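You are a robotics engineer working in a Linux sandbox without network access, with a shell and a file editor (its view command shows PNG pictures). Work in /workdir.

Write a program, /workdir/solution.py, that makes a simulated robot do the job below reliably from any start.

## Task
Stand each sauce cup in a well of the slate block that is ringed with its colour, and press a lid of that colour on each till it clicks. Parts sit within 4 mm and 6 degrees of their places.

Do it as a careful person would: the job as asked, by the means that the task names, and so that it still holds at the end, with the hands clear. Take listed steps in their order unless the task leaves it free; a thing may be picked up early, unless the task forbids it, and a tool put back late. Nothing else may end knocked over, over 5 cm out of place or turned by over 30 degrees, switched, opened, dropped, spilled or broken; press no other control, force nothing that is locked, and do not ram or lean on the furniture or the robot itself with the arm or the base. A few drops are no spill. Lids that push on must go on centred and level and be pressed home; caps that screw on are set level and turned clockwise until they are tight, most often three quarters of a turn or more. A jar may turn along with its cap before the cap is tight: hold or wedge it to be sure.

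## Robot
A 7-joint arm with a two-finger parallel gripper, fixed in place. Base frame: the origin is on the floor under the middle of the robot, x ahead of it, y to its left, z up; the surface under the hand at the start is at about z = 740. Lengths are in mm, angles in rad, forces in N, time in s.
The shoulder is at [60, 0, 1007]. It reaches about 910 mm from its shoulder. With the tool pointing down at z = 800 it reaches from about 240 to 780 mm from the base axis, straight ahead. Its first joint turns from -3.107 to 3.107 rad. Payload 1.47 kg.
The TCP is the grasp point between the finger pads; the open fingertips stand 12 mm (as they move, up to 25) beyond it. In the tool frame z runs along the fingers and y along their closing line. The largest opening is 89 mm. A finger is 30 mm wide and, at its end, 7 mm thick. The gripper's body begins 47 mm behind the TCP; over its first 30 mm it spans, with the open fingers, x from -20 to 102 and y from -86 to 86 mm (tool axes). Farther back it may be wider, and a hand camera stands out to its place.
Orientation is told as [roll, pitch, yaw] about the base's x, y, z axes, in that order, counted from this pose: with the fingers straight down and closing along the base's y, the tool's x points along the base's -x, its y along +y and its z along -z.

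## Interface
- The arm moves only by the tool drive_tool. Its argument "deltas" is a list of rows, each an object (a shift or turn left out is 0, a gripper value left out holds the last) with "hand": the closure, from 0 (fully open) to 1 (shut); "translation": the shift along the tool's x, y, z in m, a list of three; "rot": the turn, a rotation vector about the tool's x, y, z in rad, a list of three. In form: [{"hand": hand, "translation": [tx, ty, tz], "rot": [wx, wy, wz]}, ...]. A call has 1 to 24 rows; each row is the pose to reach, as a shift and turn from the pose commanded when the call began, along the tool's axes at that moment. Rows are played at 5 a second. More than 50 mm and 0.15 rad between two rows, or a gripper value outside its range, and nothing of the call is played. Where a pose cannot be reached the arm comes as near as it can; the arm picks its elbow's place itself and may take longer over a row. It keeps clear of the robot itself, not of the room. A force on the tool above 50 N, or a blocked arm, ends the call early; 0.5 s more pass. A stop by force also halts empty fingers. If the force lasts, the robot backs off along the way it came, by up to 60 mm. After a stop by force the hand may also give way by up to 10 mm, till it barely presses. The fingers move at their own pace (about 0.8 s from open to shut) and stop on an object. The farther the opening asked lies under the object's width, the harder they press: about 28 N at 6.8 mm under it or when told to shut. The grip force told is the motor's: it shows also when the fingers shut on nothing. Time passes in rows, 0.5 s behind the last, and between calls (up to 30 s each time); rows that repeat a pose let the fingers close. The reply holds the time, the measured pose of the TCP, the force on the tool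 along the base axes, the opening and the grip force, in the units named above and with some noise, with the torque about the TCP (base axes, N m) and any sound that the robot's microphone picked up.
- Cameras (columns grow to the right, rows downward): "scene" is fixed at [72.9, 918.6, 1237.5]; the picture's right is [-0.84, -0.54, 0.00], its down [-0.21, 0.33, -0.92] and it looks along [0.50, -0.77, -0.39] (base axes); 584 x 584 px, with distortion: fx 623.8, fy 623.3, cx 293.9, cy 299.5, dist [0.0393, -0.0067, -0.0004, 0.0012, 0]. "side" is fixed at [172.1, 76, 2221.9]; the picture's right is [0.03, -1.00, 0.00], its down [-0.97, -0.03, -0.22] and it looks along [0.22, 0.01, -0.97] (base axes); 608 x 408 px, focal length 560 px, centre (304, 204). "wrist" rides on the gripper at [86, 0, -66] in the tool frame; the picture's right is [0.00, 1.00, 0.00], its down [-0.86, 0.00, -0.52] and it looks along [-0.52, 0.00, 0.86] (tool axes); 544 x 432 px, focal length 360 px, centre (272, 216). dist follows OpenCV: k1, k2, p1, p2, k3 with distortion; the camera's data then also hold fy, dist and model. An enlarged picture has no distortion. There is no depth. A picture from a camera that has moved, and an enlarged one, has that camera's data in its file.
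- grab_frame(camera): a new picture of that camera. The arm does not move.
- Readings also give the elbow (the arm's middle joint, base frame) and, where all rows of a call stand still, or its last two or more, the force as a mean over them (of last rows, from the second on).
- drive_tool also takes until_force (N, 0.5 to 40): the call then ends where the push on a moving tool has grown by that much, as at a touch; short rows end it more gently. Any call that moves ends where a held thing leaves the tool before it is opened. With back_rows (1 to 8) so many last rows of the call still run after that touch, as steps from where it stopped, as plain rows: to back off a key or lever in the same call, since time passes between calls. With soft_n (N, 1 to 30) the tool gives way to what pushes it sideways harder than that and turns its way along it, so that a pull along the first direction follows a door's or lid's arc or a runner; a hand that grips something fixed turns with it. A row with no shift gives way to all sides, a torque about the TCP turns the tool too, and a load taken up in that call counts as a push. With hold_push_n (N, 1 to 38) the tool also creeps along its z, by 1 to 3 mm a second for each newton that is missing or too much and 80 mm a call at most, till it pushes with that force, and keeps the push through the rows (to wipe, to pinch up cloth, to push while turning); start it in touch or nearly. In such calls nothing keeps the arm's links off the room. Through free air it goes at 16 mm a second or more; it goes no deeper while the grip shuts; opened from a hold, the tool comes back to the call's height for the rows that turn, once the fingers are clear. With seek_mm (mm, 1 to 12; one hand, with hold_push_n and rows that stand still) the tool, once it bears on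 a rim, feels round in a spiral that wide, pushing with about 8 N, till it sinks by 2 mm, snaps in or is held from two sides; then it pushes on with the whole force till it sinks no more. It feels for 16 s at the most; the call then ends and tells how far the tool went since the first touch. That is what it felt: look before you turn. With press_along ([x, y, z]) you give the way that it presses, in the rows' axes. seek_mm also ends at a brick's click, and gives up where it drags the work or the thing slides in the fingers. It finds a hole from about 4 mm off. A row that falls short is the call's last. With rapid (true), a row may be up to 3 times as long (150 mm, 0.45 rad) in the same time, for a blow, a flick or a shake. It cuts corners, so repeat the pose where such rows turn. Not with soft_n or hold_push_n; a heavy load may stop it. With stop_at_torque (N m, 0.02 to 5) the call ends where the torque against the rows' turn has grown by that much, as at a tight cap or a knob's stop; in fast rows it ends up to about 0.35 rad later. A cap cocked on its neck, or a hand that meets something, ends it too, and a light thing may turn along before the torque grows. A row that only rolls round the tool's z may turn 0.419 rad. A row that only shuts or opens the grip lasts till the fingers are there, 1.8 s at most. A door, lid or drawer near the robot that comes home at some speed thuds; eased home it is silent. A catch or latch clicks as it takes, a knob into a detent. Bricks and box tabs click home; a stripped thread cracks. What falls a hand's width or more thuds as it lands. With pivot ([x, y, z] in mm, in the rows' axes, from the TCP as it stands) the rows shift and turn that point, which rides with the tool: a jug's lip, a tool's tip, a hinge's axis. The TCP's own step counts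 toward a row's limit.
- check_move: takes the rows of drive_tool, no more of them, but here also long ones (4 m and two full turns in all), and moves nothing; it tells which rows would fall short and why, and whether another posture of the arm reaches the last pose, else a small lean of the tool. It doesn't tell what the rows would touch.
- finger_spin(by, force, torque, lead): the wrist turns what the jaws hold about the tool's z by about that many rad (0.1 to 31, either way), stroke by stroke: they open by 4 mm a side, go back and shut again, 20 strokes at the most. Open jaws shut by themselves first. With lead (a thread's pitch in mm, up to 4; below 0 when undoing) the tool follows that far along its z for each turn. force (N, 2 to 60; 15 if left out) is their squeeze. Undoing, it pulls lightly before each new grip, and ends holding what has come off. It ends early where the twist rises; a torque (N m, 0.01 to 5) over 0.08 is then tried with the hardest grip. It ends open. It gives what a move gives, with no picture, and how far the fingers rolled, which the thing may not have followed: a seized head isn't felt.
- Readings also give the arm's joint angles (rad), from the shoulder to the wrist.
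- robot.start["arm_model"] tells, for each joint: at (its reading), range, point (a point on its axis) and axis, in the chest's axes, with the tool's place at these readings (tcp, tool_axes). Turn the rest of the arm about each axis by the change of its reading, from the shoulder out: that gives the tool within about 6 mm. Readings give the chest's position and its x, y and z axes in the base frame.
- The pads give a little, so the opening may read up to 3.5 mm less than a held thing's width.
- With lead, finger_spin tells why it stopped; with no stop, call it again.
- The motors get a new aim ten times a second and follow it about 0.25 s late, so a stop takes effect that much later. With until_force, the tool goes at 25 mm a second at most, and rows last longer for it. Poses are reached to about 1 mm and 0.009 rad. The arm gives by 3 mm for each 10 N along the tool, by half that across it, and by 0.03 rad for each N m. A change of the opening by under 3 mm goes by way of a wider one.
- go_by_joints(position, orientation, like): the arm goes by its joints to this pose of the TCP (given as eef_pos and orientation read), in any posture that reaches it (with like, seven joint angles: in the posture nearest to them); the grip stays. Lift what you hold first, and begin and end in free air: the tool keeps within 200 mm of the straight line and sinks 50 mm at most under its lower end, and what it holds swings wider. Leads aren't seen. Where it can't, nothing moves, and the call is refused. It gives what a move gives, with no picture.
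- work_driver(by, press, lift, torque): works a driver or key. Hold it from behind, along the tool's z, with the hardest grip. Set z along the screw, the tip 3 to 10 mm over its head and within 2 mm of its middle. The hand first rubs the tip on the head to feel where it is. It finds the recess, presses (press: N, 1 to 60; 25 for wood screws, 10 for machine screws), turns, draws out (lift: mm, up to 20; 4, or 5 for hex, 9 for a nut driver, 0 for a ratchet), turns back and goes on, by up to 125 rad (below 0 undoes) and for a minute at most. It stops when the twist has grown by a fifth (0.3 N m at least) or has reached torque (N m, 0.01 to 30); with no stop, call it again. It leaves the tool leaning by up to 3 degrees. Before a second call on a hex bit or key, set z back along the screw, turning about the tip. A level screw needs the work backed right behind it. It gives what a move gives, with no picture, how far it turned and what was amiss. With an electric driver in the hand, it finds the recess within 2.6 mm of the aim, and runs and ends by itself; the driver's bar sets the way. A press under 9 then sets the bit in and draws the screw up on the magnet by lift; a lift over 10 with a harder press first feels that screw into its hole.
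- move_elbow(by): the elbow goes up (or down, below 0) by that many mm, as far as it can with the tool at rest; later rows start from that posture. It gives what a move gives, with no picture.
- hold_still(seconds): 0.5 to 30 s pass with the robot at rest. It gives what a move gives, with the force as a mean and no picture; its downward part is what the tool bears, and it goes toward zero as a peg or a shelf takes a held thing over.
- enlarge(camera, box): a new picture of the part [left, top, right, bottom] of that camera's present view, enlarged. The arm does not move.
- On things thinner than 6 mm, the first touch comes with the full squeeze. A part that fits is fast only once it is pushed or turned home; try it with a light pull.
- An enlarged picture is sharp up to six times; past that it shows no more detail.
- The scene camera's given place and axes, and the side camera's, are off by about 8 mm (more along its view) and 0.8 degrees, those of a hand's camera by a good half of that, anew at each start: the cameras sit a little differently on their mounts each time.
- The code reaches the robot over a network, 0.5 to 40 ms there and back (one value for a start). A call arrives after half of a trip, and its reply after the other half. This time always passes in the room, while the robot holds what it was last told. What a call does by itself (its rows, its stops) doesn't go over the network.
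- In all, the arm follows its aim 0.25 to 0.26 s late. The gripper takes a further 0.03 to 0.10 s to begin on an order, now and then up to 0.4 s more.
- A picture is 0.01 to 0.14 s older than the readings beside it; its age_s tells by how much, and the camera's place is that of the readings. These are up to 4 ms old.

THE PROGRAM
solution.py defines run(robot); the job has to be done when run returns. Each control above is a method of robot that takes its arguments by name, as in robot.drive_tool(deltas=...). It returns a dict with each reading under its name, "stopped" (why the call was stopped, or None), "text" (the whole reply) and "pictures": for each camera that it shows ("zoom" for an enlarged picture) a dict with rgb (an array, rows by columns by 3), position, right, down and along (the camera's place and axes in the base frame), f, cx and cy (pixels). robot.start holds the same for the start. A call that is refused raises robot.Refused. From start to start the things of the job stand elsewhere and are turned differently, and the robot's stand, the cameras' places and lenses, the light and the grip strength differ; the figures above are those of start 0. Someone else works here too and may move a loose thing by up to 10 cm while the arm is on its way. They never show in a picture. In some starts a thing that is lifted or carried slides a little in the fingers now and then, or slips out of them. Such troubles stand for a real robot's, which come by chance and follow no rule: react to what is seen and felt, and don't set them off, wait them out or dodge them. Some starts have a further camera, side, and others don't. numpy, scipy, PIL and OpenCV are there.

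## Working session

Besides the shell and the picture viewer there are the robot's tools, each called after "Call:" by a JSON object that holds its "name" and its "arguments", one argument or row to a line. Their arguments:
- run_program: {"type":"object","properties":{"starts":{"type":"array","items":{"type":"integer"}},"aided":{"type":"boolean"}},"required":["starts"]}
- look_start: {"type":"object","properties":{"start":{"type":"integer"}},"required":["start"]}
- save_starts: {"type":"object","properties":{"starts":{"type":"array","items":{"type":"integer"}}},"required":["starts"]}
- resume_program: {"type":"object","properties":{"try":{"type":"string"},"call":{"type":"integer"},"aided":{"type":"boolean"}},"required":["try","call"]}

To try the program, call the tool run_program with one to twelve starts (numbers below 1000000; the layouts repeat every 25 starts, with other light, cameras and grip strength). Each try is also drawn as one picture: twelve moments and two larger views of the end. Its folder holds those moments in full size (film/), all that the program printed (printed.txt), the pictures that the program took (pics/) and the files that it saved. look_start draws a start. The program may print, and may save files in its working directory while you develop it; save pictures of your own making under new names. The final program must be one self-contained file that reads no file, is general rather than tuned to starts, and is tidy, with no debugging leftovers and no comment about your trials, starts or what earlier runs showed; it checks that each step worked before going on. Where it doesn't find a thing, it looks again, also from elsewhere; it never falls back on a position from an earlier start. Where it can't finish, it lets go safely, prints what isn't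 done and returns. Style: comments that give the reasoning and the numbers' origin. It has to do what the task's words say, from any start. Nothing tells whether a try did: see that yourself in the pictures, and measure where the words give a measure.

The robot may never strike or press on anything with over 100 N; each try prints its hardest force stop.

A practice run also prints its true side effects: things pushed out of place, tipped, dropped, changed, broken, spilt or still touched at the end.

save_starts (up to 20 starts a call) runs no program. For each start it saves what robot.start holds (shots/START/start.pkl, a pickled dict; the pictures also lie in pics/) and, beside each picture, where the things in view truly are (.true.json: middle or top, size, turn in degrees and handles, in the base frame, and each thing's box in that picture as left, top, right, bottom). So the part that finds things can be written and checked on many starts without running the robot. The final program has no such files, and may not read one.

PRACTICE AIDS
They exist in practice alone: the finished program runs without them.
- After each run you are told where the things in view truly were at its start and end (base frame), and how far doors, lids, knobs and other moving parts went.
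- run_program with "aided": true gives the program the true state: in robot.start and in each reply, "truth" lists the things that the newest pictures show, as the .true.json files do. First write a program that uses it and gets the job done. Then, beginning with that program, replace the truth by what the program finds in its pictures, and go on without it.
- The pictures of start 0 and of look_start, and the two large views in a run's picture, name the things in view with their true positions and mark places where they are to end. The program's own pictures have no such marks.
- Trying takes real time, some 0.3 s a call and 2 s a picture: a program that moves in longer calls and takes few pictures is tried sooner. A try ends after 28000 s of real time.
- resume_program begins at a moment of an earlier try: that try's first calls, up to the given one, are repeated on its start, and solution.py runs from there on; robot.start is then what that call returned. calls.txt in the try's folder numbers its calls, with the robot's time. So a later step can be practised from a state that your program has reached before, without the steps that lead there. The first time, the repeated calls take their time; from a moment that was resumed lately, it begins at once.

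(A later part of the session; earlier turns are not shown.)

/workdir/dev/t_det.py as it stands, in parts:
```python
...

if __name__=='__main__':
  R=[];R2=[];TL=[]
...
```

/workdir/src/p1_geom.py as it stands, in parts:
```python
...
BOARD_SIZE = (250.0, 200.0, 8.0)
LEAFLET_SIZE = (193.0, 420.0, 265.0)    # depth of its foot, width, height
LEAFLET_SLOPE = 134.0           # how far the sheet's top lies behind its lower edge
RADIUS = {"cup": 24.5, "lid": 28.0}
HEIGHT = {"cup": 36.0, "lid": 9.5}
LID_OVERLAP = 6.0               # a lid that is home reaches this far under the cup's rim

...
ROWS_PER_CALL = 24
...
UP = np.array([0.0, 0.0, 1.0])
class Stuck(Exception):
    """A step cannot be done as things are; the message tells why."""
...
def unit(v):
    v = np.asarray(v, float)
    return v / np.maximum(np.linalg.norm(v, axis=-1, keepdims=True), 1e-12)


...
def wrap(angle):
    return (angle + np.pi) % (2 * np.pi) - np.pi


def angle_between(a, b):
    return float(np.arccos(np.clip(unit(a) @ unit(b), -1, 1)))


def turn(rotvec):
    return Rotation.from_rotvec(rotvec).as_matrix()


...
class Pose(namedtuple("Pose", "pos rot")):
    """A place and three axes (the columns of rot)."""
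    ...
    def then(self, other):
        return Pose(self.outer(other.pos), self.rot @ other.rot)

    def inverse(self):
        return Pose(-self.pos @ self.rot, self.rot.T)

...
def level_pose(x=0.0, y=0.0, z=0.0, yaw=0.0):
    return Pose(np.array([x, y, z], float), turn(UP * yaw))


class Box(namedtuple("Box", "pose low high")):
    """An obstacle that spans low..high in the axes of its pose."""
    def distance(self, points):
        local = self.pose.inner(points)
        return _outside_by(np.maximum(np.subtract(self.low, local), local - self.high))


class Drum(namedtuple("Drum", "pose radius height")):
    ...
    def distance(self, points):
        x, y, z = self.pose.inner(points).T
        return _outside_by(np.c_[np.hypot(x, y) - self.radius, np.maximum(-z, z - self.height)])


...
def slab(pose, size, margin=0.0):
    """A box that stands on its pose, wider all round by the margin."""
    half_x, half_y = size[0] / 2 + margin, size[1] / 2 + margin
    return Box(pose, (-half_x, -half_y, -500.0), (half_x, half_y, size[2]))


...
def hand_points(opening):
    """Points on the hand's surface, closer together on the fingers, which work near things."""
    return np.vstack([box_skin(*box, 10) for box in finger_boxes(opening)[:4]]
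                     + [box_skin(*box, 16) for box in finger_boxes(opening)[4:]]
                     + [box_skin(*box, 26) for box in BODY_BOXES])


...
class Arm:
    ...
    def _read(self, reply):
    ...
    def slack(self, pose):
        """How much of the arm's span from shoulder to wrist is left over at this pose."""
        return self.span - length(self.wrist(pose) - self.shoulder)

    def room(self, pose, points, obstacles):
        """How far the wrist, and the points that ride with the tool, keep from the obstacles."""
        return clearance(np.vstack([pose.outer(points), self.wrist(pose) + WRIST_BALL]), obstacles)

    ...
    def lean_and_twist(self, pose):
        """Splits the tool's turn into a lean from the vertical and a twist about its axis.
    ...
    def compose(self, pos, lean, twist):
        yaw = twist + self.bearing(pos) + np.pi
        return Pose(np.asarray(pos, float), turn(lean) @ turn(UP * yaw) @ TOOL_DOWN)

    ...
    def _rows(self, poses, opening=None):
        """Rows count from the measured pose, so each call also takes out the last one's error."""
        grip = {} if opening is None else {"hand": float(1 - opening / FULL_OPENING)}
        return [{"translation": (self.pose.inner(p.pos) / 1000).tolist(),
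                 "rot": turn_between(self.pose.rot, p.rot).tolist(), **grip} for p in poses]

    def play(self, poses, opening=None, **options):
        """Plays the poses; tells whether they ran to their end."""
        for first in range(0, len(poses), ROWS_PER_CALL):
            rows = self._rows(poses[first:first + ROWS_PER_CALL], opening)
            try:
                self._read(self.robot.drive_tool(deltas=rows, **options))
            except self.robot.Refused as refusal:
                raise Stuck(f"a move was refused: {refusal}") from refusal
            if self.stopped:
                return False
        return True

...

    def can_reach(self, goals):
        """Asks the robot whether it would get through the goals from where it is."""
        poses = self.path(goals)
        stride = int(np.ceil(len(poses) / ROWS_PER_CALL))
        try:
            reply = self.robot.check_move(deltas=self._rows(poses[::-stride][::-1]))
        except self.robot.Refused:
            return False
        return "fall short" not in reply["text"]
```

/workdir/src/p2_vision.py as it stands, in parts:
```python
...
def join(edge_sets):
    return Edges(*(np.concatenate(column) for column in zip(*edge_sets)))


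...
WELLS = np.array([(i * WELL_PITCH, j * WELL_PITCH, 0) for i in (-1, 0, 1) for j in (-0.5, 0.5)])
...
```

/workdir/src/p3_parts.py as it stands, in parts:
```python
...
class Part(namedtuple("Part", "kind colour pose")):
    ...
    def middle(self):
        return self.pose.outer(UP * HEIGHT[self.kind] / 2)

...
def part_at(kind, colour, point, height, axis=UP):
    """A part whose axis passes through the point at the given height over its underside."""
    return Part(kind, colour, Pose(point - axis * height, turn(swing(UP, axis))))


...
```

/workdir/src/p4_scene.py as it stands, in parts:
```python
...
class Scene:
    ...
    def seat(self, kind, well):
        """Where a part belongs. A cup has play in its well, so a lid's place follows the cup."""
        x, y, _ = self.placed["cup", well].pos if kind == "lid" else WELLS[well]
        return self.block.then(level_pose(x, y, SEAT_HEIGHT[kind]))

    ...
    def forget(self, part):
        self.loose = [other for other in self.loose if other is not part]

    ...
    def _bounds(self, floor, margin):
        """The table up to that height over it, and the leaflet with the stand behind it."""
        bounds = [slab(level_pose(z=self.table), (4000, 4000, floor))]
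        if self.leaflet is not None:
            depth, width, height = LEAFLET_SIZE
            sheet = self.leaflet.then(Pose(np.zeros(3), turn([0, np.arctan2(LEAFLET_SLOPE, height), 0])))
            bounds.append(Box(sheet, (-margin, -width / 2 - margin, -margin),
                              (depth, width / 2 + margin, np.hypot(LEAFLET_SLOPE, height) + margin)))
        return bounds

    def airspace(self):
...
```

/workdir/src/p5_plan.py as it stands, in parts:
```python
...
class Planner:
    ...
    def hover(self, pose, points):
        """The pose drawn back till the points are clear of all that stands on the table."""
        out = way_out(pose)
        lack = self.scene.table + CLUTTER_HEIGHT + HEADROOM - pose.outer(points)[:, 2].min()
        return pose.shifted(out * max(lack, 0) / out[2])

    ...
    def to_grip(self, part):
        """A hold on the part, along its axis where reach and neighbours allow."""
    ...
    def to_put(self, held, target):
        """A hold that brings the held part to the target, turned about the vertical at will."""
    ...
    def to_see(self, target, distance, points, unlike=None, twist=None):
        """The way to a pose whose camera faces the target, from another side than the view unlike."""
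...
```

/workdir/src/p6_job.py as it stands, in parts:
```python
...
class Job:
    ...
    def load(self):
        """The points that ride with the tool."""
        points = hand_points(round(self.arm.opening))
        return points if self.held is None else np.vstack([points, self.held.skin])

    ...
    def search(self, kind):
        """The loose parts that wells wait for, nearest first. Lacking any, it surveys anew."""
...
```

```bash
cd /workdir && cat dev/summ.py dev/data.py | head -70; cat > dev/acc.py <<'E'
"""dev/acc.py RUNglob : close-up measures against truth, holds, touches"""
import sys,glob,re,numpy as np
np.set_printoptions(suppress=True,precision=1)
for d in sorted(glob.glob('/workdir/runs/'+sys.argv[1])):
    T=[]; print(d.split('/')[-1]); row=''
    for l in open(d+'/log.txt'):
        m=re.search(r'truth (.*) \((.*)\) (\S+)',l)
        if m: T.append((m[1],np.array(eval(m[2])),float(m[3])))
        m=re.search(r'inspect .*-> (\w+ \w+) \[(.*?)\] T(\S+)',l)
        if m:
            if row: print(row)
            p=np.array(m[2].split(),float); row=f' {m[1]:10}'
            if T: t=min(T,key=lambda t:np.linalg.norm(t[1]-p)); row+=f' e{p-t[1]} T{m[3]}/{t[2]:.0f}'
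        m=re.search(r'to_grip .*(lean\S+)',l)
        if m: row+=' '+m[1]
        m=re.search(r'measure_held.*held (\[.*?\]) ax \[(.*?)\]',l)
        if m: row+=' h'+str(np.array(m[1][1:-1].split(),float))+str(np.array(m[2].split(),float)[:2])
        m=re.search(r'aim .*Hold\(\[(.*?)\]',l)
        if m: home=np.array(m[1].split(),float)
        m=re.search(r'feel .*, (\S+), \S+\] -> True at \[(.*?)\] F \[(.*?)\] (\[.*?\])',l)
        if m and 'home' in dir(): row+=f' @{float(m[1]):.0f}{np.array(m[2].split(),float)-home}'+('S' if 'snap' in m[4] else '')
        if '!!' in l: row+=' !!'
    print(row)
E
python3 dev/acc.py '016*' | tr -s ' '
```

```text
import json,pickle,glob,numpy as np
for s in range(25):
    d=pickle.load(open(f'shots/{s}/start.pkl','rb'))
    th={}
    for f in glob.glob(f'shots/{s}/pics/*.true.json'):
        for t in json.load(open(f))['things']:
            th[(t['name'],tuple(t['centre']))]=t
    print('==',s,d['eef_pos'],d['orientation'],d['chest position'],list(d['pictures']), d['pictures']['scene']['position'], d['pictures']['wrist']['f'])
    print('   '+'; '.join(f"{k[0].replace(' sauce','').replace(' cup lid','L').replace(' cup','')} {int(k[1][0])},{int(k[1][1])},{int(k[1][2])}"+(f" T{t['tilt']}" if t['tilt'] else '')+(f" y{t['yaw']} {t['size']}" if 'b' in k[0] else '') for k,t in sorted(th.items())), set(tuple(t['size']) for k,t in th.items() if 'b' not in k[0]))
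import pickle,glob,cv2,numpy as np
def sets(pat='runs/01[23]*/data.pkl'):
    for f in sorted(glob.glob(pat)):
        log,T=pickle.load(open(f,'rb'))
        for l in log: l[1]['rgb']=cv2.imdecode(l[1]['rgb'],1)
        yield f.split('/')[1].split('start')[1],log,T
016_start1
 cream cup e[0.5 0.2 0.9] T0.5/0 lean0 h[-0.7 -0.1 17.6][1. 0.4] @4[1.1 0.5 0. ]
 red cup e[0.1 0. 0.5] T0.6/0 lean1 h[-2.2 -0.1 19.1][-1.2 0.1] @4[0.2 0. 0.6]
 yellow cup e[ 0.1 -0.3 0.5] T0.6/0 lean1 h[-2.4 -0.1 18.5][-3. -0.6] @4[0.3 0.6 0. ]
 red cup e[0.3 0.3 1. ] T1.4/0 lean1 h[-2.5 -0.3 19.2][-1.1 0. ] @4[-0.1 0.9 0.4]
 cream cup e[-0.4 -0.6 1. ] T0.6/0 lean7 h[-0.2 0.1 21.3][8.9 0.2] @4[ 1.3 0. -0.3]
 cream cup e[ 0.1 -0.6 1.1] T80.9/81 lean21 h[-11.5 -0.4 16.7][50.3 0.2] h[-12.2 -0.9 17.8][49.8 -0.4] h[-11.6 -0. 17.3][50.3 0.6] h[-11.4 -0.3 17.2][50.8 1.3] !! @4[-183.2 268.2 -14.3]
 cream cup e[-1. -0.9 0.5] T2.3/3 lean2 h[ 2.3 -0.2 19.5][-0.5 1. ] @4[0. 0.7 0. ]
 cream lid e[-0.1 -0.2 0.6] T0.4/0 lean0 h[-1.4 -0. 15.2][-0.2 -0.6] @4[ 1.7 -0.4 4.7] h[-1. -0.1 15. ][ 6.1 -1. ] h[-0.7 -0.1 15. ][ 6. -1.] @4[0.1 0.5 0.6]S
 cream lid e[-0.2 -0.2 0.7] T0.4/0 lean0 h[ 0.5 -0.1 14.7][ 0.7 -0.1] @4[-0.5 -0.9 0.3]S
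 yellow lid e[-0.2 0.3 -0.4] T0.4/0 lean0 h[-0.5 -0.2 13.4][-0.5 -0.2] @4[0.1 0.7 1. ]
 cream lid e[-0.4 0. 0.6] T0.1/0 lean8 h[-0.7 0. 17.2][7.8 0.1] @4[-1.1 1. 3.1]
 red lid e[0.5 0.4 0.7] T15.2/15 lean8 h[-3.8 0.1 17.4][15.9 1.9] @4[-0.3 0.5 0. ]S
 red lid e[0.6 0.1 1. ] T9.4/9 lean9 h[-0.8 -0.2 14.1][0.6 0.1] @4[-0.4 0.4 -0.2]S
016_start102
 cream cup e[0.5 0. 0. ] T0.5/0 lean0 !! @4[-196.6 462.1 -18.8]
 cream cup e[-0.4 0.2 0.3] T0.7/0 lean1 !!
 red cup e[-0.3 0.4 0.1] T1.1/0 lean7 h[-2.8 -0.4 19.5][ 6.5 -0.7] @4[ 0.4 -0.6 -0.1]
 red cup e[-0.2 0.4 0. ] T0.8/0 lean1 h[-1.8 -0.7 19.1][-1.8 -0.6] @4[ 1.7 -0.1 1. ]
 cream cup e[0.1 1. 0. ] T0.8/0 lean1 h[-1.9 -0.5 19.3][0.5 0.5] @4[-0.7 1.3 0. ]
 cream cup e[-0.4 -0.1 -0.7] T1.3/0 lean1 h[-0.5 -0.4 17.7][0.4 2.7] @4[ 2. -0.5 0.7]
 cream cup e[-0.6 -0.1 0.1] T1.1/1 lean1 h[ 0.2 -0.2 16.2][0.7 2.4] @4[-0.2 0.3 0.1]
 yellow cup e[-0.3 0.4 0.3] T1.5/0 lean44 h[-10.3 -0.6 19.6][39.8 0.5] @4[0.6 0.3 0.1]
 yellow lid e[-0.6 0.6 0.1] T1.1/0 lean1 h[-1.8 -0.6 16.5][ 1.1 -0.6] @4[ 0.4 -1. 1.8]
 red lid e[-0.2 0.1 0.3] T0.3/0 lean0 h[-0.5 -0.6 15.2][0.7 0.3] @4[-1. 0.1 1. ]S
 cream lid e[0.1 0.6 0.5] T0.1/0 lean0 h[ 0.1 -0.9 14.5][0.5 0.1] @4[-0.1 1.1 0.7]S
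 cream lid e[-0.1 0.6 -0.1] T0.2/0 lean8 h[ 1.3 -0.5 15.9][ 9.7 -0.9] @4[0.4 0.6 0.7]S
 cream lid e[-0.1 0.8 0.2] T0.2/0 lean0 h[-0.3 -0.6 15.9][ 0.4 -0.2] @4[ 0.8 -0.4 0.5]S
 red lid e[0.1 0.5 0. ] T0.7/0 lean24 h[-6.5 -0.6 17.2][23.3 -0.4] @4[-1.1 -0.9 0.9]S
016_start106
 cream cup e[0.4 0. 0.2] T0.9/0 lean1 h[-0.4 0.1 18. ][ 2. -0.2] @4[ 0.4 -0.7 -0.1]
 red cup e[-0.3 0.2 -0.2] T1.1/0 lean1 h[-0.5 0.2 17.6][ 0.6 -0.3] @4[ 0. 0. -0.3]
 cream cup e[0.5 0.5 0.8] T21.2/22 lean21 h[-0.7 0.2 18.8][-0.5 0.8] @4[ 0.1 0.9 -0.3]
 yellow cup e[ 0.5 -0.4 -0.1] T14.3/15 lean24 h[-8.6 -0.4 21.3][34.9 0.9] @4[-0.2 0.1 0.4]
 red cup e[-0.1 0.3 0.2] T0.2/0 lean0 h[-0.9 0. 18.7][ 0.6 -0.5] @4[0.6 0.4 0. ]
 cream cup e[-0.3 0.2 0.3] T1.7/0 lean15 h[-3.7 -0.1 21.8][15. 1.6] @4[-0.4 1.4 -0.6]
 cream lid e[0.1 0.2 0.1] T0.3/0 lean0 h[-1.6 -0.2 14.7][-0.6 -0.4] @4[-0.1 0.5 0.3]S
 cream lid e[ 0. 0.3 -0.1] T0.1/0 lean0 h[ 0.1 -0.3 14.8][0.3 0.1] @4[ 0.3 -0.6 0.5]S
 red lid e[-0.4 0.6 -0.1] T0.6/0 lean1 h[-1.2 -0.2 15.6][ 0.5 -0.4] @4[1.5 0.1 3.7]S
 yellow lid e[ 0.5 -0.5 0.8] T13.5/13 lean13 h[-0. 0. 15.][1.1 0.8] @4[ 1. -0.5 3.9]
016_start12
 red cup e[0. 0.5 0.2] T0.6/0 lean1 h[-1.6 0.3 19.5][-2.2 1.4] @4[ 0.2 -0.3 0.2]
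 cream cup e[ 0.1 -0.3 0.3] T0.5/0 lean1 h[ 0.7 0.2 19.4][0.7 0.5] @4[ 0.4 0.6 -0.7]
 red cup e[ 0.1 -0.4 0.3] T0.8/0 lean1 h[-1.5 0.6 17.8][-0.8 0.5] @4[ 0.3 -0.2 -0.1]
 cream cup e[ 0.2 -0.1 0.1] T1.3/0 lean7 h[-0.7 -0.1 19.9][8.5 1.3] @4[0.4 0.4 0.2]
 cream cup e[ 0.4 -0.6 -0.2] T16.7/17 lean28 h[-9.3 0.5 21.6][36.6 -0.4] @4[ 0.6 0.1 -0.6]
 yellow cup e[-0.2 -0.5 0.2] T0.7/0 lean1 h[-0.3 -0. 19.1][0.6 0.3] @4[-0.4 0.1 -0.5]
 cream lid e[ 0.1 -0.3 -0.3] T0.1/0 lean0 h[-0.8 0.3 14.5][-0.1 0.5] @4[0.1 0.1 0.4]S
 cream lid e[-0.2 -0.6 0.2] T9.2/9 lean9 h[-0.5 0.5 15.6][ 0.4 -0.8] @4[ 0.6 -0.2 0.3]S
 red lid e[0.2 0.3 0.2] T0.4/0 lean0 h[-1.1 0. 14.5][ 0.6 -0. ] @4[-0.3 -0.2 0.3]S
 red lid e[-0.2 -0.6 0.1] T0.4/0 !!
 red lid e[-0.1 -0.7 0. ] T0.4/0 !!
 red lid e[-0.2 -1.1 0.4] T0.4/0 !!
 yellow lid e[-0.6 0.1 0. ] T0.5/0 lean0 h[-1.7 0.3 16.3][ 0.2 -0.6] @4[0.2 0. 5.6] h[-1.5 0.2 16.2][ 1.2 -0.4] @4[-0.4 -0.4 1.3]
 red lid e[-0.3 -0.9 0.1] T0.5/0 !!
 red lid e[-0.4 -0.8 0. ] T0.4/0 !!
 red lid e[-0.4 -0.5 0. ] T0.2/0 !!
 cream lid e[-0.7 -0.3 0. ] T0.4/0 lean0 h[-0. 0.4 16.4][ 0.3 -0.2] @4[-0.3 0.5 0.2]S
 red lid e[-0.2 -0.5 -0.2] T0.1/0 !!
 red lid e[-0.1 -0.5 -0.2] T0.2/0 !!
 red lid e[-0.1 -0.6 -0.2] T0.2/0 !!
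 red lid e[-0.2 -0.6 -0.1] T0.3/0 !!
 red lid e[-0.3 -0.7 0.3] T0.3/0 !!
 red lid e[-0.3 -0.4 -0.1] T0.3/0 !!
 red lid e[ 0. -0.2 -0.1] T0.3/0 !!
 red lid e[-0.3 -0.8 0. ] T0.4/0 !!
 red lid e[-0.3 -0.9 0.2] T0.4/0 !!
 red lid e[ 0. -0.5 0. ] T0.4/0 !!
```

```bash
cd /workdir && grep -n 'pick \[yellow lid' runs/016_start12/log.txt | cut -c1-20; awk '/pick \[yellow lid/{f=1} f{print; n++} n>26{exit}' runs/016_start12/log.txt | cut -c1-190; grep 'fit.*yellow cup\|truth mustard' runs/016_start12/log.txt | tail -6 | cut -c1-150; echo; awk '/pick \[cream lid/{f=1} f{print; n++} n>24{exit}' runs/016_start1/log.txt | cut -c1-190;  grep 'fit.*cream cup.*-10\|truth tartar.*-10' runs/016_start1/log.txt | tail -6 | cut -c1-150
```

```text
274:[351] pick [yell
[351] pick [yellow lid [ 647.4 -261.9  745. ] T0.5] -> None held [-1.4  0.  16.3] ax [  0.3  -0.2 -57.3] op 55.8 0.1s
[353]       truth yellow cup lid (702.0, 85.0, 814.0) 0
[355]    fit [V67] 1 yellow lid [701.4  85.  814.1] T0.2 d [-0.4  0.1  0. ] 0.82
[355] measure_held [V67] -> None held [-1.7  0.3 16.3] ax [  0.2  -0.6 -57.3] op 55.8 0.0s
[355] track_block [[V67], [yellow lid [701.4  85.  814.1] T0.2]] -> True [656.6 162.5 740. ] 0.0s
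[355] aim [0] -> Hold([702.1  82.4 806.7] lean1 tw-1.18 sl78 op66.0 way1)  0.1s
[356]       truth yellow cup lid (702.0, 83.0, 804.0) 0
[356] feel [[702.1  82.4 824.7] lean1 tw-1.18 sl77, 4.00, 5] -> False at [702.1  82.5 823.4] F [-0.1 -0.6 -0.1] [] op 55.8 0.0s
[357]       truth yellow cup lid (702.0, 83.0, 797.0) 0
[357] feel [[702.1  82.4 815.7] lean1 tw-1.18 sl78, 4.00, 3] -> False at [702.   81.3 816.4] F [ 0.3 -0.1 -0.4] [] op 55.8 0.0s
[358]       truth mustard sauce cup (700.0, 83.0, 770.0) 1
[358]       truth yellow cup lid (702.0, 83.0, 793.0) 1
[358] feel [[702.1  82.4 801.7] lean1 tw-1.18 sl79, 4.00, 1.20] -> True at [702.3  82.4 812.3] F [ 0.3 -0.4  0.7] [] op 55.8 0.0s
[359]       truth yellow cup lid (701.0, 83.0, 814.0) 1
[360]       truth yellow cup lid (700.0, 83.0, 814.0) 1
[361]       truth yellow cup lid (702.0, 83.0, 814.0) 1
[363]    fit [V68] 1 yellow lid [701.6  83.4 813.6] T1.4 d [ 0.1 -0.1  0.1] 0.83
[363] measure_held [V68] -> None held [-1.5  0.2 16.2] ax [  1.2  -0.4 -57.3] op 55.8 0.0s
[363] track_block [[V68], [yellow lid [701.6  83.4 813.6] T1.4]] -> True [656.6 162.5 740. ] 0.0s
[363] aim [0] -> Hold([701.8  82.8 806.6] lean1 tw-1.18 sl80 op66.0 way1)  0.1s
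[364]       truth yellow cup lid (702.0, 83.0, 805.0) 1
[364] feel [[701.8  82.8 824.6] lean1 tw-1.18 sl78, 4.00, 5] -> False at [702.6  82.6 824.5] F [-0.6 -0.1  0.4] [] op 55.8 0.0s
[365]       truth yellow cup lid (701.0, 84.0, 796.0) 0
[365] feel [[701.8  82.8 815.6] lean1 tw-1.18 sl79, 4.00, 3] -> False at [701.   83.1 815.9] F [ 0.2  0.5 -0.5] [] op 55.8 0.0s
[366]       truth mustard sauce cup (701.0, 84.0, 770.0) 0
[366]       truth yellow cup lid (701.0, 83.0, 788.0) 0
[366] feel [[701.8  82.8 801.6] lean1 tw-1.18 sl80, 4.00, 1.20] -> True at [701.4  82.4 807.9] F [ 0.3  0.4 -0.4] [] op 55.8 0.0s
[224]    fit [V43] 1 yellow cup [700.7  83.3 769.9] T1.6 d [-0.3  0.8 -0.1] 0.76
[232]    fit [V44, V45] 1 yellow cup [700.6  84.1 769.8] T2.4 d [ 0.4  1.6 -0.2] 0.62
[358]       truth mustard sauce cup (700.0, 83.0, 770.0) 1
[366]       truth mustard sauce cup (701.0, 84.0, 770.0) 0
[376]       truth mustard sauce cup (703.0, 84.0, 770.0) 0
[377]       truth mustard sauce cup (702.0, 84.0, 770.0) 0

[424] pick [cream lid [ 696.9 -227.2  753.6] T0.4] -> None held [-1.5  0.  15.4] ax [ -0.1  -0.4 -57.3] op 56.4 0.2s
[426]       truth cream cup lid (628.0, 59.0, 813.0) 0
[428]    fit [V90] 1 cream lid [627.7  59.7 813.4] T0.2 d [ 0.1 -0.   0.2] 0.72
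[428] measure_held [V90] -> None held [-1.4 -0.  15.2] ax [ -0.2  -0.6 -57.3] op 56.4 0.0s
[428] track_block [[V90], [cream lid [627.7  59.7 813.4] T0.2]] -> True [591.8 -24.8 740.8] 0.0s
[428] aim [4] -> Hold([632.5  58.1 806.4] lean1 tw-0.63 sl148 op66.0 way1)  0.1s
[429]       truth cream cup lid (634.0, 58.0, 807.0) 0
[429] feel [[632.5  58.1 824.4] lean1 tw-0.63 sl146, 4.00, 5] -> False at [634.8  57.1 826.2] F [ 0.  -0.5 -0.4] [] op 56.4 0.0s
[430]       truth cream cup lid (633.0, 58.0, 797.0) 0
[430] feel [[632.5  58.1 815.4] lean1 tw-0.63 sl147, 4.00, 3] -> False at [633.7  57.2 816.2] F [ 0.  -0.5 -0.2] [] op 56.4 0.0s
[431]       truth cream cup lid (633.0, 58.0, 792.0) 6
[431] feel [[632.5  58.1 801.4] lean1 tw-0.63 sl149, 4.00, 1.20] -> True at [634.2  57.7 811.1] F [0.7 0.5 0.2] [] op 56.4 0.0s
[432]       truth cream cup lid (631.0, 58.0, 815.0) 6
[433]       truth cream cup lid (632.0, 58.0, 815.0) 6
[434]       truth cream cup lid (632.0, 58.0, 814.0) 6
[436]    fit [V91] 1 cream lid [631.2  58.4 812.7] T2.6 d [-0.1  0.1 -2. ] 0.46
[436]    fit [V91] 28 cream lid [631.5  58.3 814.9] T6.2 d [ 0.4 -0.1  0.3] 0.75
[436] measure_held [V91] -> None held [-1.  -0.1 15. ] ax [  6.1  -1.  -57. ] op 56.4 0.7s
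[436] track_block [[V91], [cream lid [631.5  58.3 814.9] T6.2]] -> True [592.1 -24.6 740.8] 0.0s
[438]       truth cream cup lid (632.0, 59.0, 815.0) 0
[440]    fit [V92] 1 cream lid [631.9  59.3 815.4] T0.1 d [ 0.3 -0.1 -0. ] 0.77
[440] measure_held [V92] -> None held [-0.7 -0.1 15. ] ax [  6.  -1. -57.] op 56.4 0.0s
[440] track_block [[V92], [cream lid [631.9  59.3 815.4] T0.1]] -> True [592.  -24.8 740.8] 0.0s
[440] aim [4] -> Hold([630.5  59.1 806.2] lean6 tw-0.63 sl173 op66.0 way1)  0.8s
[441]       truth cream cup lid (632.0, 59.0, 804.0) 0
[71]       truth tartar sauce cup (636.0, -106.0, 790.0) 1
[72]       truth tartar sauce cup (637.0, -105.0, 770.0) 1
[73]       truth tartar sauce cup (637.0, -105.0, 770.0) 0
[76]    fit [V16] 1 cream cup [ 635.6 -105.2  770.9] T1.9 d [0.8 0.5 0.1] 0.55
[407]    fit [V85, V86] 1 cream cup [ 636.6 -105.5  770.8] T0.7 d [1.4 0.4 0. ] 0.69
[469]       truth tartar sauce cup (636.0, -106.0, 770.0) 0
```

```bash
cd /workdir; python3 - <<'E'
import glob,re,numpy as np
np.set_printoptions(suppress=True,precision=2)
S=[]
for d in sorted(glob.glob('runs/01[46]*/log.txt')):
    seq=None
    for l in open(d):
        if ' aim [' in l: seq=[]; S.append(seq)
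        m=re.search(r'feel \[\[(.*?)\].*-> (\w+) at \[(.*?)\]',l)
        if m and seq is not None:
            seq.append(np.array(m[3].split(),float)-np.array(m[1].split(),float))
            if len(seq)==3: seq=None
S=np.array([s for s in S if len(s)==3])[:,:,:2]
print(len(S),S.mean(0),S.std(0))
for a in (0,1): print([np.corrcoef(S[:,k,a],S[:,k+1,a])[0,1] for k in (0,1)])
E
```

```text
56 [[ 0.14 -0.19]
 [ 0.03 -0.14]
 [ 0.18  0.14]] [[1.17 1.16]
 [0.75 0.71]
 [0.65 0.56]]
[np.float64(0.17394721089860812), np.float64(-0.0028996178585211176)]
[np.float64(-0.16719131824918823), np.float64(0.24194492668875328)]
```

```bash
cd /workdir && python3 - <<'E'
import re
def sub(f,a,b):
    s=open(f).read(); assert s.count(a)==1,(f,a,s.count(a)); open(f,'w').write(s.replace(a,b))
g,v,p,sc,pl,j=[f'src/p{i}_{n}.py' for i,n in enumerate('geom vision parts scene plan job'.split(),1)]
sub(g,'''LEAFLET_SLOPE = 134.0           # how far the sheet's top lies behind its lower edge
''','''LEAFLET_SLOPE = 134.0           # how far the sheet's top lies behind its lower edge
LEAFLET_PROP = 320.0            # the width of the prop behind the sheet
LEAFLET_CARD = 4.0              # the thickness of its sheet and its foot
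''')
sub(g,'''    def play(self, poses, opening=None, **options):
        """Plays the poses; tells whether they ran to their end."""
        for first in range(0, len(poses), ROWS_PER_CALL):
            rows = self._rows(poses[first:first + ROWS_PER_CALL], opening)
            try:
                self._read(self.robot.drive_tool(deltas=rows, **options))
            except self.robot.Refused as refusal:
                raise Stuck(f"a move was refused: {refusal}") from refusal
            if self.stopped:
''','''    def _call(self, control, **arguments):
        try:
            self._read(control(**arguments))
        except self.robot.Refused as refusal:
            raise Stuck(f"a move was refused: {refusal}") from refusal

    def play(self, poses, opening=None, **options):
        """Plays the poses; tells whether they ran to their end."""
        for first in range(0, len(poses), ROWS_PER_CALL):
            rows = self._rows(poses[first:first + ROWS_PER_CALL], opening)
            self._call(self.robot.drive_tool, deltas=rows, **options)
            if self.stopped:
''')
sub(g,'''    def can_reach(self, goals):''','''    def unwind(self, pos):
        """Goes by the joints to point down at pos, with the elbow up and the wrist untwisted.

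        In that posture the arm is farthest from the table and all joints from their stops.
        """
        bearing = self.bearing(pos)
        self._call(self.robot.go_by_joints, position=pos.tolist(),
                   orientation=[0.0, 0.0, float(wrap(bearing + np.pi))],
                   like=[float(bearing), -0.3, 0.0, 2.1, 0.0, 1.3, 0.0])

    def can_reach(self, goals):''')
sub(sc,'''        """The table up to that height over it, and the leaflet with the stand behind it."""
        bounds = [slab(level_pose(z=self.table), (4000, 4000, floor))]
        if self.leaflet is not None:
            depth, width, height = LEAFLET_SIZE
            sheet = self.leaflet.then(Pose(np.zeros(3), turn([0, np.arctan2(LEAFLET_SLOPE, height), 0])))
            bounds.append(Box(sheet, (-margin, -width / 2 - margin, -margin),
                              (depth, width / 2 + margin, np.hypot(LEAFLET_SLOPE, height) + margin)))
        return bounds
''','''        """The table up to that height over it, and the leaflet's sheet, prop and foot."""
        bounds = [slab(level_pose(z=self.table), (4000, 4000, floor))]
        if self.leaflet is not None:
            depth, width, height = LEAFLET_SIZE
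            sheet = self.leaflet.then(Pose(np.zeros(3), turn([0, np.arctan2(LEAFLET_SLOPE, height), 0])))
            for thickness, half in ((LEAFLET_CARD, width / 2), (depth, LEAFLET_PROP / 2)):
                bounds.append(Box(sheet, np.array([0, -half, 0]) - margin,
                                  np.array([thickness, half, np.hypot(LEAFLET_SLOPE, height)]) + margin))
            bounds.append(slab(self.leaflet.then(level_pose(depth / 2)), (depth, width, LEAFLET_CARD)))
        return bounds
''')
E
cat > dev/t_plan.py <<'E'
"""offline grip planning on all layouts"""
from lib import *
import json
def truth(s):
    th={}
    for n in (s,s+100):
      for f in glob.glob(f'/workdir/shots/{n}/pics/*.true.json'):
        for t in json.load(open(f))['things']:
            if not any(k[0]==t['name'] and np.linalg.norm(np.subtract(k[1],t['centre']))<15 for k in th): th[(t['name'],tuple(t['centre']))]=t
    return list(th.values())
COL={'tartar':'cream','hot':'red','mustard':'yellow'}
def world(s):
    class R: start=pickle.load(open(f'/workdir/shots/{s}/start.pkl','rb'))
    job=Job(R); job.arm.can_reach=lambda g:True; sc=job.scene; T=truth(s)
    for t in T:
        c=np.array(t['centre']); y=np.radians(t['yaw'])
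        if 'block' in t['name']: sc.block=level_pose(*c[:2],740,y)
        elif 'board' in t['name']: sc.boards.append(level_pose(*c[:2],740,y+np.pi/2))
        elif 'leaflet' in t['name']: sc.leaflet=level_pose(*c[:2],740,y+np.pi/2).then(level_pose(-94.5))
    for t in T:
        w=t['name'].split(); c=np.array(t['centre'],float)
        if w[-1] in('cup','lid'):
            ax=UP
            if t['tilt']>3:
                b=min((slab(b,BOARD_SIZE) for b in sc.boards),key=lambda b:b.distance([c])[0]); q=np.array([*c[:2],500.])
                gr=unit([b.distance([q+e])[0]-b.distance([q-e])[0] for e in np.eye(3)[:2]]+[0]); a=np.radians(t['tilt']); ax=UP*np.cos(a)+gr*np.sin(a)
            sc.loose.append(part_at(w[-1],COL.get(w[0],w[0]),c,HEIGHT[w[-1]]/2,ax))
    sc.rings=['red']*6
    sc.tabletop=np.float32([[300,-700],[1000,-700],[1000,700],[300,700]])
    job.arm.pose=job.arm.compose([500,0,1000],np.zeros(3),0); job.arm.last_joint=0
    return job
def goto(job,p): job.arm.pose=p; job.arm.last_joint=-job.arm.lean_and_twist(p)[1]
if __name__=='__main__':
  for s in map(int,sys.argv[1:] or range(25)):
    job=world(s); arm=job.arm; out=[]
    for p in list(job.scene.loose):
        w=job.planner.to_see(p.middle,215,hand_points(89))
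        if w: goto(job,w[-1])
        t=time.time(); h=job.planner.to_grip(p); t=time.time()-t
        if h is None: out.append(f'NONE {p} {p.middle.round()} see={bool(w)}'); continue
        pitch=np.degrees(angle_between(h.pose.axis,-p.pose.axis)); gap=h.opening/2-RADIUS[p.kind]
        goto(job,h.hover); held=p._replace(pose=h.pose.inverse().then(p.pose)); L=job.scene.loose; job.scene.forget(p)
        job.scene.placed={('cup',w):level_pose(*WELLS[w][:2],12) for w in range(6)} if p.kind=='lid' else {}
        put=sum(job.planner.to_put(held,job.scene.seat(p.kind,w)) is not None for w in range(6)); job.scene.loose=L; job.scene.placed={}
        if pitch>20 or gap<8 or put<6 or not w: out.append(f'{p.kind}{p.middle[:2].round()} p{pitch:.0f} g{gap:.0f} sl{arm.slack(h.pose):.0f} leaf{arm.room(h.pose,hand_points(h.opening),job.scene._bounds(0,0)[1:3]):.0f} out{unit(h.hover.pos-h.pose.pos)[2]:.1f} put{put} {t:.1f}s')
    print(s,len(job.scene.loose),'; '.join(out))
E
python3 dev/t_plan.py
```

```text
0 12 cup[620. 485.] p24 g8 sl32 leafinf out1.0 put6 0.1s; cup[706. 483.] p38 g8 sl15 leafinf out1.0 put6 0.1s
1 12 cup[614. 355.] p75 g8 sl36 leafinf out1.0 put0 0.2s
2 12 cup[800. 444.] p45 g8 sl12 leafinf out1.0 put6 0.1s; lid[ 747. -374.] p24 g8 sl36 leafinf out1.0 put6 0.1s
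3 12 lid[ 873. -248.] p45 g8 sl20 leafinf out1.0 put6 0.1s
4 12 cup[722. 442.] p24 g8 sl29 leafinf out1.0 put6 0.1s
5 12 cup[705. 443.] p24 g8 sl42 leafinf out1.0 put6 0.1s
6 12 cup[802. 271.] p31 g8 sl24 leafinf out1.0 put6 0.1s; lid[ 875. -267.] p45 g8 sl13 leafinf out1.0 put6 0.1sTraceback (most recent call last):
  File "/workdir/dev/t_plan.py", line 35, in <module>
    job=world(s); arm=job.arm; out=[]
  File "/workdir/dev/t_plan.py", line 25, in world
    b=min((slab(b,BOARD_SIZE) for b in sc.boards),key=lambda b:b.distance([c])[0]); q=np.array([*c[:2],500.])
ValueError: min() iterable argument is empty
```

```bash
cd /workdir && python3 - <<'E'
import json,glob
d=json.load(open('shots/12/pics/000_scene.true.json')); print(d.keys()); print([t['name'] for t in d['things']]); print({k:v for k,v in d.items() if k!='things'})
for s in range(25):
    N=set()
    for n in (s,s+100):
        for f in glob.glob(f'shots/{n}/pics/*.true.json'): N|={t['name'] for t in json.load(open(f))['things']}
    print(s,[n for n in N if 'board' in n or 'leaf' in n],end='; ')
E
ls runs
```

```text
dict_keys(['time_s', 'things'])
['slate sauce block', 'tartar sauce cup', 'hot sauce cup', 'tartar sauce cup', 'mustard sauce cup', 'tartar sauce cup', 'hot sauce cup', 'cream cup lid', 'red cup lid', 'cream cup lid', 'yellow cup lid', 'cream cup lid', 'red cup lid', 'blue lid board']
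{'time_s': 0.0}
0 ['brown cup board']; 1 ['blue lid board', 'brown cup board']; 2 ['blue lid board']; 3 ['blue lid board', 'brown cup board']; 4 ['blue lid board']; 5 ['brown cup board']; 6 ['blue lid board']; 7 []; 8 ['blue lid board']; 9 ['sauce cup leaflet', 'blue lid board', 'brown cup board']; 10 ['brown cup board']; 11 ['blue lid board']; 12 ['blue lid board']; 13 ['blue lid board']; 14 ['blue lid board', 'brown cup board']; 15 ['blue lid board', 'brown cup board']; 16 ['brown cup board']; 17 ['sauce cup leaflet', 'brown cup board']; 18 ['sauce cup leaflet', 'blue lid board', 'brown cup board']; 19 ['blue lid board']; 20 ['blue lid board']; 21 ['brown cup board']; 22 ['sauce cup leaflet', 'blue lid board', 'brown cup board']; 23 ['blue lid board']; 24 ['blue lid board']; 003_start0
004_start0
005_start19
006_start19
007_start19
008_start19
009_start19
010_start19
011_start19
012_start1
012_start12
013_start102
013_start103
013_start106
013_start107
013_start108
013_start110
013_start112
013_start116
013_start117
013_start120
013_start121
013_start122
014_start0
015_start1
015_start102
015_start106
015_start116
015_start12
015_start120
016_start1
016_start102
016_start106
016_start12
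```

```bash
cd /workdir && python3 - <<'E'
import pickle,glob,json
F={}
for f in sorted(glob.glob('runs/01[23]*/data.pkl')):
    log,T=pickle.load(open(f,'rb')); s=int(f.split('/')[1].split('start')[1])%25
    F[s]=[t for t in T if 'board' in t['name'] or 'leaf' in t['name']]
    print(s,[(t['name'][:12],t['centre'][:2],t['yaw']) for t in T if 'board' in t['name'] or 'leaf' in t['name'] or 'block' in t['name']])
json.dump(F,open('dev/fixed.json','w'))
s=open('dev/t_plan.py').read()
s=s.replace("    return list(th.values())","""    T=list(th.values())
    for t in json.load(open('/workdir/dev/fixed.json')).get(str(s),[]):
        if all(u['name']!=t['name'] for u in T): T.append(t)
    if all('leaf' not in t['name'] for t in T):
        b=[t for t in T if 'block' in t['name']][0]['centre']; T.append(dict(name='leaflet',centre=[b[0]+255,b[1],873],yaw=-90,tilt=0))
    return T""").replace("if t['tilt']>3:","if t['tilt']>3 and sc.boards:")
open('dev/t_plan.py','w').write(s)
E
python3 dev/t_plan.py
```

```text
1 [('slate sauce ', [592.0, -25.0], -88.0), ('brown cup bo', [610.0, 220.0], -90.0), ('sauce cup le', [857.0, -30.0], -90.0), ('blue lid boa', [614.0, -311.0], -88.0)]
12 [('slate sauce ', [657.0, 163.0], 92.0), ('blue lid boa', [607.0, -118.0], -91.0), ('sauce cup le', [865.0, 155.0], -90.0), ('brown cup bo', [610.0, 420.0], -90.0)]
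2 [('slate sauce ', [605.0, 55.0], -90.0), ('blue lid boa', [610.0, -210.0], -90.0), ('sauce cup le', [865.0, 55.0], -90.0), ('brown cup bo', [616.0, 336.0], -95.0)]
3 [('slate sauce ', [605.0, 55.0], -90.0), ('blue lid boa', [610.0, -210.0], -90.0), ('sauce cup le', [865.0, 55.0], -90.0), ('brown cup bo', [610.0, 320.0], -90.0)]
6 [('slate sauce ', [655.0, 5.0], -90.0), ('blue lid boa', [660.0, -260.0], -90.0), ('brown cup bo', [660.0, 270.0], -90.0), ('sauce cup le', [914.0, 4.0], -90.0)]
7 [('slate sauce ', [416.0, 122.0], 18.0), ('brown cup bo', [610.0, 370.0], -90.0), ('blue lid boa', [610.0, -160.0], -90.0), ('sauce cup le', [865.0, 105.0], -90.0)]
8 [('slate sauce ', [656.0, 66.0], -83.0), ('brown cup bo', [661.0, 348.0], -97.0), ('blue lid boa', [644.0, -215.0], -91.0), ('sauce cup le', [915.0, 73.0], -91.0)]
10 [('slate sauce ', [503.0, -30.0], 156.0), ('brown cup bo', [610.0, 220.0], -90.0), ('sauce cup le', [866.0, -47.0], -91.0), ('blue lid boa', [610.0, -310.0], -90.0)]
12 [('slate sauce ', [657.0, 163.0], 92.0), ('brown cup bo', [610.0, 420.0], -90.0), ('blue lid boa', [607.0, -118.0], -91.0), ('sauce cup le', [865.0, 155.0], -90.0)]
16 [('slate sauce ', [605.0, 55.0], -90.0), ('brown cup bo', [610.0, 320.0], -90.0), ('blue lid boa', [610.0, -210.0], -90.0), ('sauce cup le', [859.0, 145.0], -90.0)]
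17 [('slate sauce ', [605.0, -45.0], -90.0), ('brown cup bo', [610.0, 220.0], -90.0), ('sauce cup le', [866.0, -27.0], -90.0), ('blue lid boa', [610.0, -310.0], -90.0)]
20 [('slate sauce ', [466.0, -56.0], -169.0), ('blue lid boa', [610.0, -310.0], -90.0), ('sauce cup le', [863.0, -48.0], -91.0), ('brown cup bo', [610.0, 220.0], -90.0)]
21 [('slate sauce ', [445.0, -44.0], -19.0), ('brown cup bo', [607.0, 237.0], -92.0), ('sauce cup le', [867.0, -18.0], -86.0), ('blue lid boa', [610.0, -310.0], -90.0)]
22 [('slate sauce ', [604.0, -67.0], -89.0), ('blue lid boa', [596.0, -326.0], -82.0), ('sauce cup le', [858.0, -28.0], -91.0), ('brown cup bo', [610.0, 220.0], -90.0)]
0 12 cup[715. 344.] p16 g5 sl35 leaf11 out1.0 put6 0.2s; cup[620. 485.] p24 g8 sl32 leaf163 out1.0 put6 0.1s; cup[706. 483.] p38 g8 sl15 leaf136 out1.0 put6 0.1s; NONE cream lid [709. -15. 745.] see=False
1 12 cup[614. 355.] p75 g8 sl36 leaf215 out1.0 put0 0.2s
2 12 cup[800. 444.] p45 g8 sl12 leaf86 out1.0 put6 0.1s; lid[ 747. -374.] p24 g8 sl36 leaf140 out1.0 put6 0.1s
3 12 lid[ 873. -248.] p45 g8 sl15 leaf13 out1.0 put6 0.1s
4 12 cup[722. 442.] p24 g8 sl29 leaf95 out1.0 put6 0.1s
5 12 cup[705. 443.] p24 g8 sl42 leaf167 out1.0 put6 0.1s
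6 12 cup[802. 271.] p38 g8 sl25 leaf18 out1.0 put6 0.1s; NONE cream lid [ 875. -267.  745.] see=True
7 12 cup[634. 485.] p24 g8 sl25 leaf184 out1.0 put6 0.1s; cup[722. 461.] p24 g8 sl18 leaf98 out1.0 put6 0.1s
8 12 cup[672. 465.] p31 g8 sl28 leaf187 out1.0 put6 0.1s; NONE cream cup [813. 419. 762.] see=True; lid[ 865. -209.] p38 g8 sl9 leaf14 out1.0 put6 0.1s
9 12 cup[722. 440.] p24 g8 sl30 leaf156 out1.0 put6 0.1s; lid[ 811. -285.] p31 g8 sl14 leaf26 out1.0 put6 0.1s
10 12 cup[852. 348.] p45 g8 sl9 leaf83 out1.0 put6 0.1s; lid[ 734. -482.] p31 g8 sl10 leaf148 out1.0 put6 0.1s
11 12 NONE cream cup [818. 311. 758.] see=True
12 12 cup[665. 534.] p38 g8 sl18 leaf160 out1.0 put6 0.1s; NONE red lid [ 890. -106.  745.] see=True
13 12 cup[718. 440.] p24 g8 sl33 leaf76 out1.0 put6 0.1s
14 12 cup[770. 251.] p38 g5 sl24 leaf8 out1.0 put6 0.3s; cup[772. 395.] p45 g8 sl28 leaf129 out1.0 put6 0.1s; lid[ 798. -317.] p38 g8 sl11 leaf20 out1.0 put6 0.1s
15 12 cup[578. 591.] p24 g8 sl38 leaf160 out1.0 put6 0.1s; NONE red cup [663. 254. 758.] see=False; lid[ 815. -115.] p16 g8 sl22 leaf20 out1.0 put0 0.1s; NONE cream lid [701. -31. 753.] see=True; NONE red lid [711. 168. 745.] see=False
16 12 cup[604. 455.] p75 g8 sl27 leaf165 out1.0 put0 0.2s; lid[ 820. -213.] p24 g8 sl29 leaf61 out1.0 put6 0.1s
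17 12 cup[720. 330.] p24 g8 sl25 leaf122 out1.0 put6 0.1s; lid[ 685. -491.] p24 g8 sl23 leaf191 out1.0 put6 0.1s
18 12 cup[817. 294.] p31 g8 sl24 leaf23 out1.0 put6 0.1s; lid[ 839. -318.] p38 g8 sl15 leaf14 out1.0 put6 0.1s
19 12 lid[ 827. -262.] p38 g5 sl24 leaf12 out1.0 put6 0.1s
20 12 lid[ 792. -323.] p31 g8 sl13 leaf13 out1.0 put6 0.1s
21 12 lid[ 756. -398.] p31 g8 sl12 leaf88 out1.0 put6 0.1s
22 12 cup[806. 268.] p24 g8 sl26 leaf21 out1.0 put6 0.1s; lid[ 801. -329.] p31 g8 sl19 leaf15 out1.0 put6 0.1s
23 12 cup[839. 313.] p38 g8 sl13 leaf13 out1.0 put6 0.1s
24 12 cup[751. 294.] p24 g8 sl26 leaf82 out1.0 put6 0.1s; lid[ 740. -416.] p38 g8 sl30 leaf88 out1.0 put6 0.1s
```

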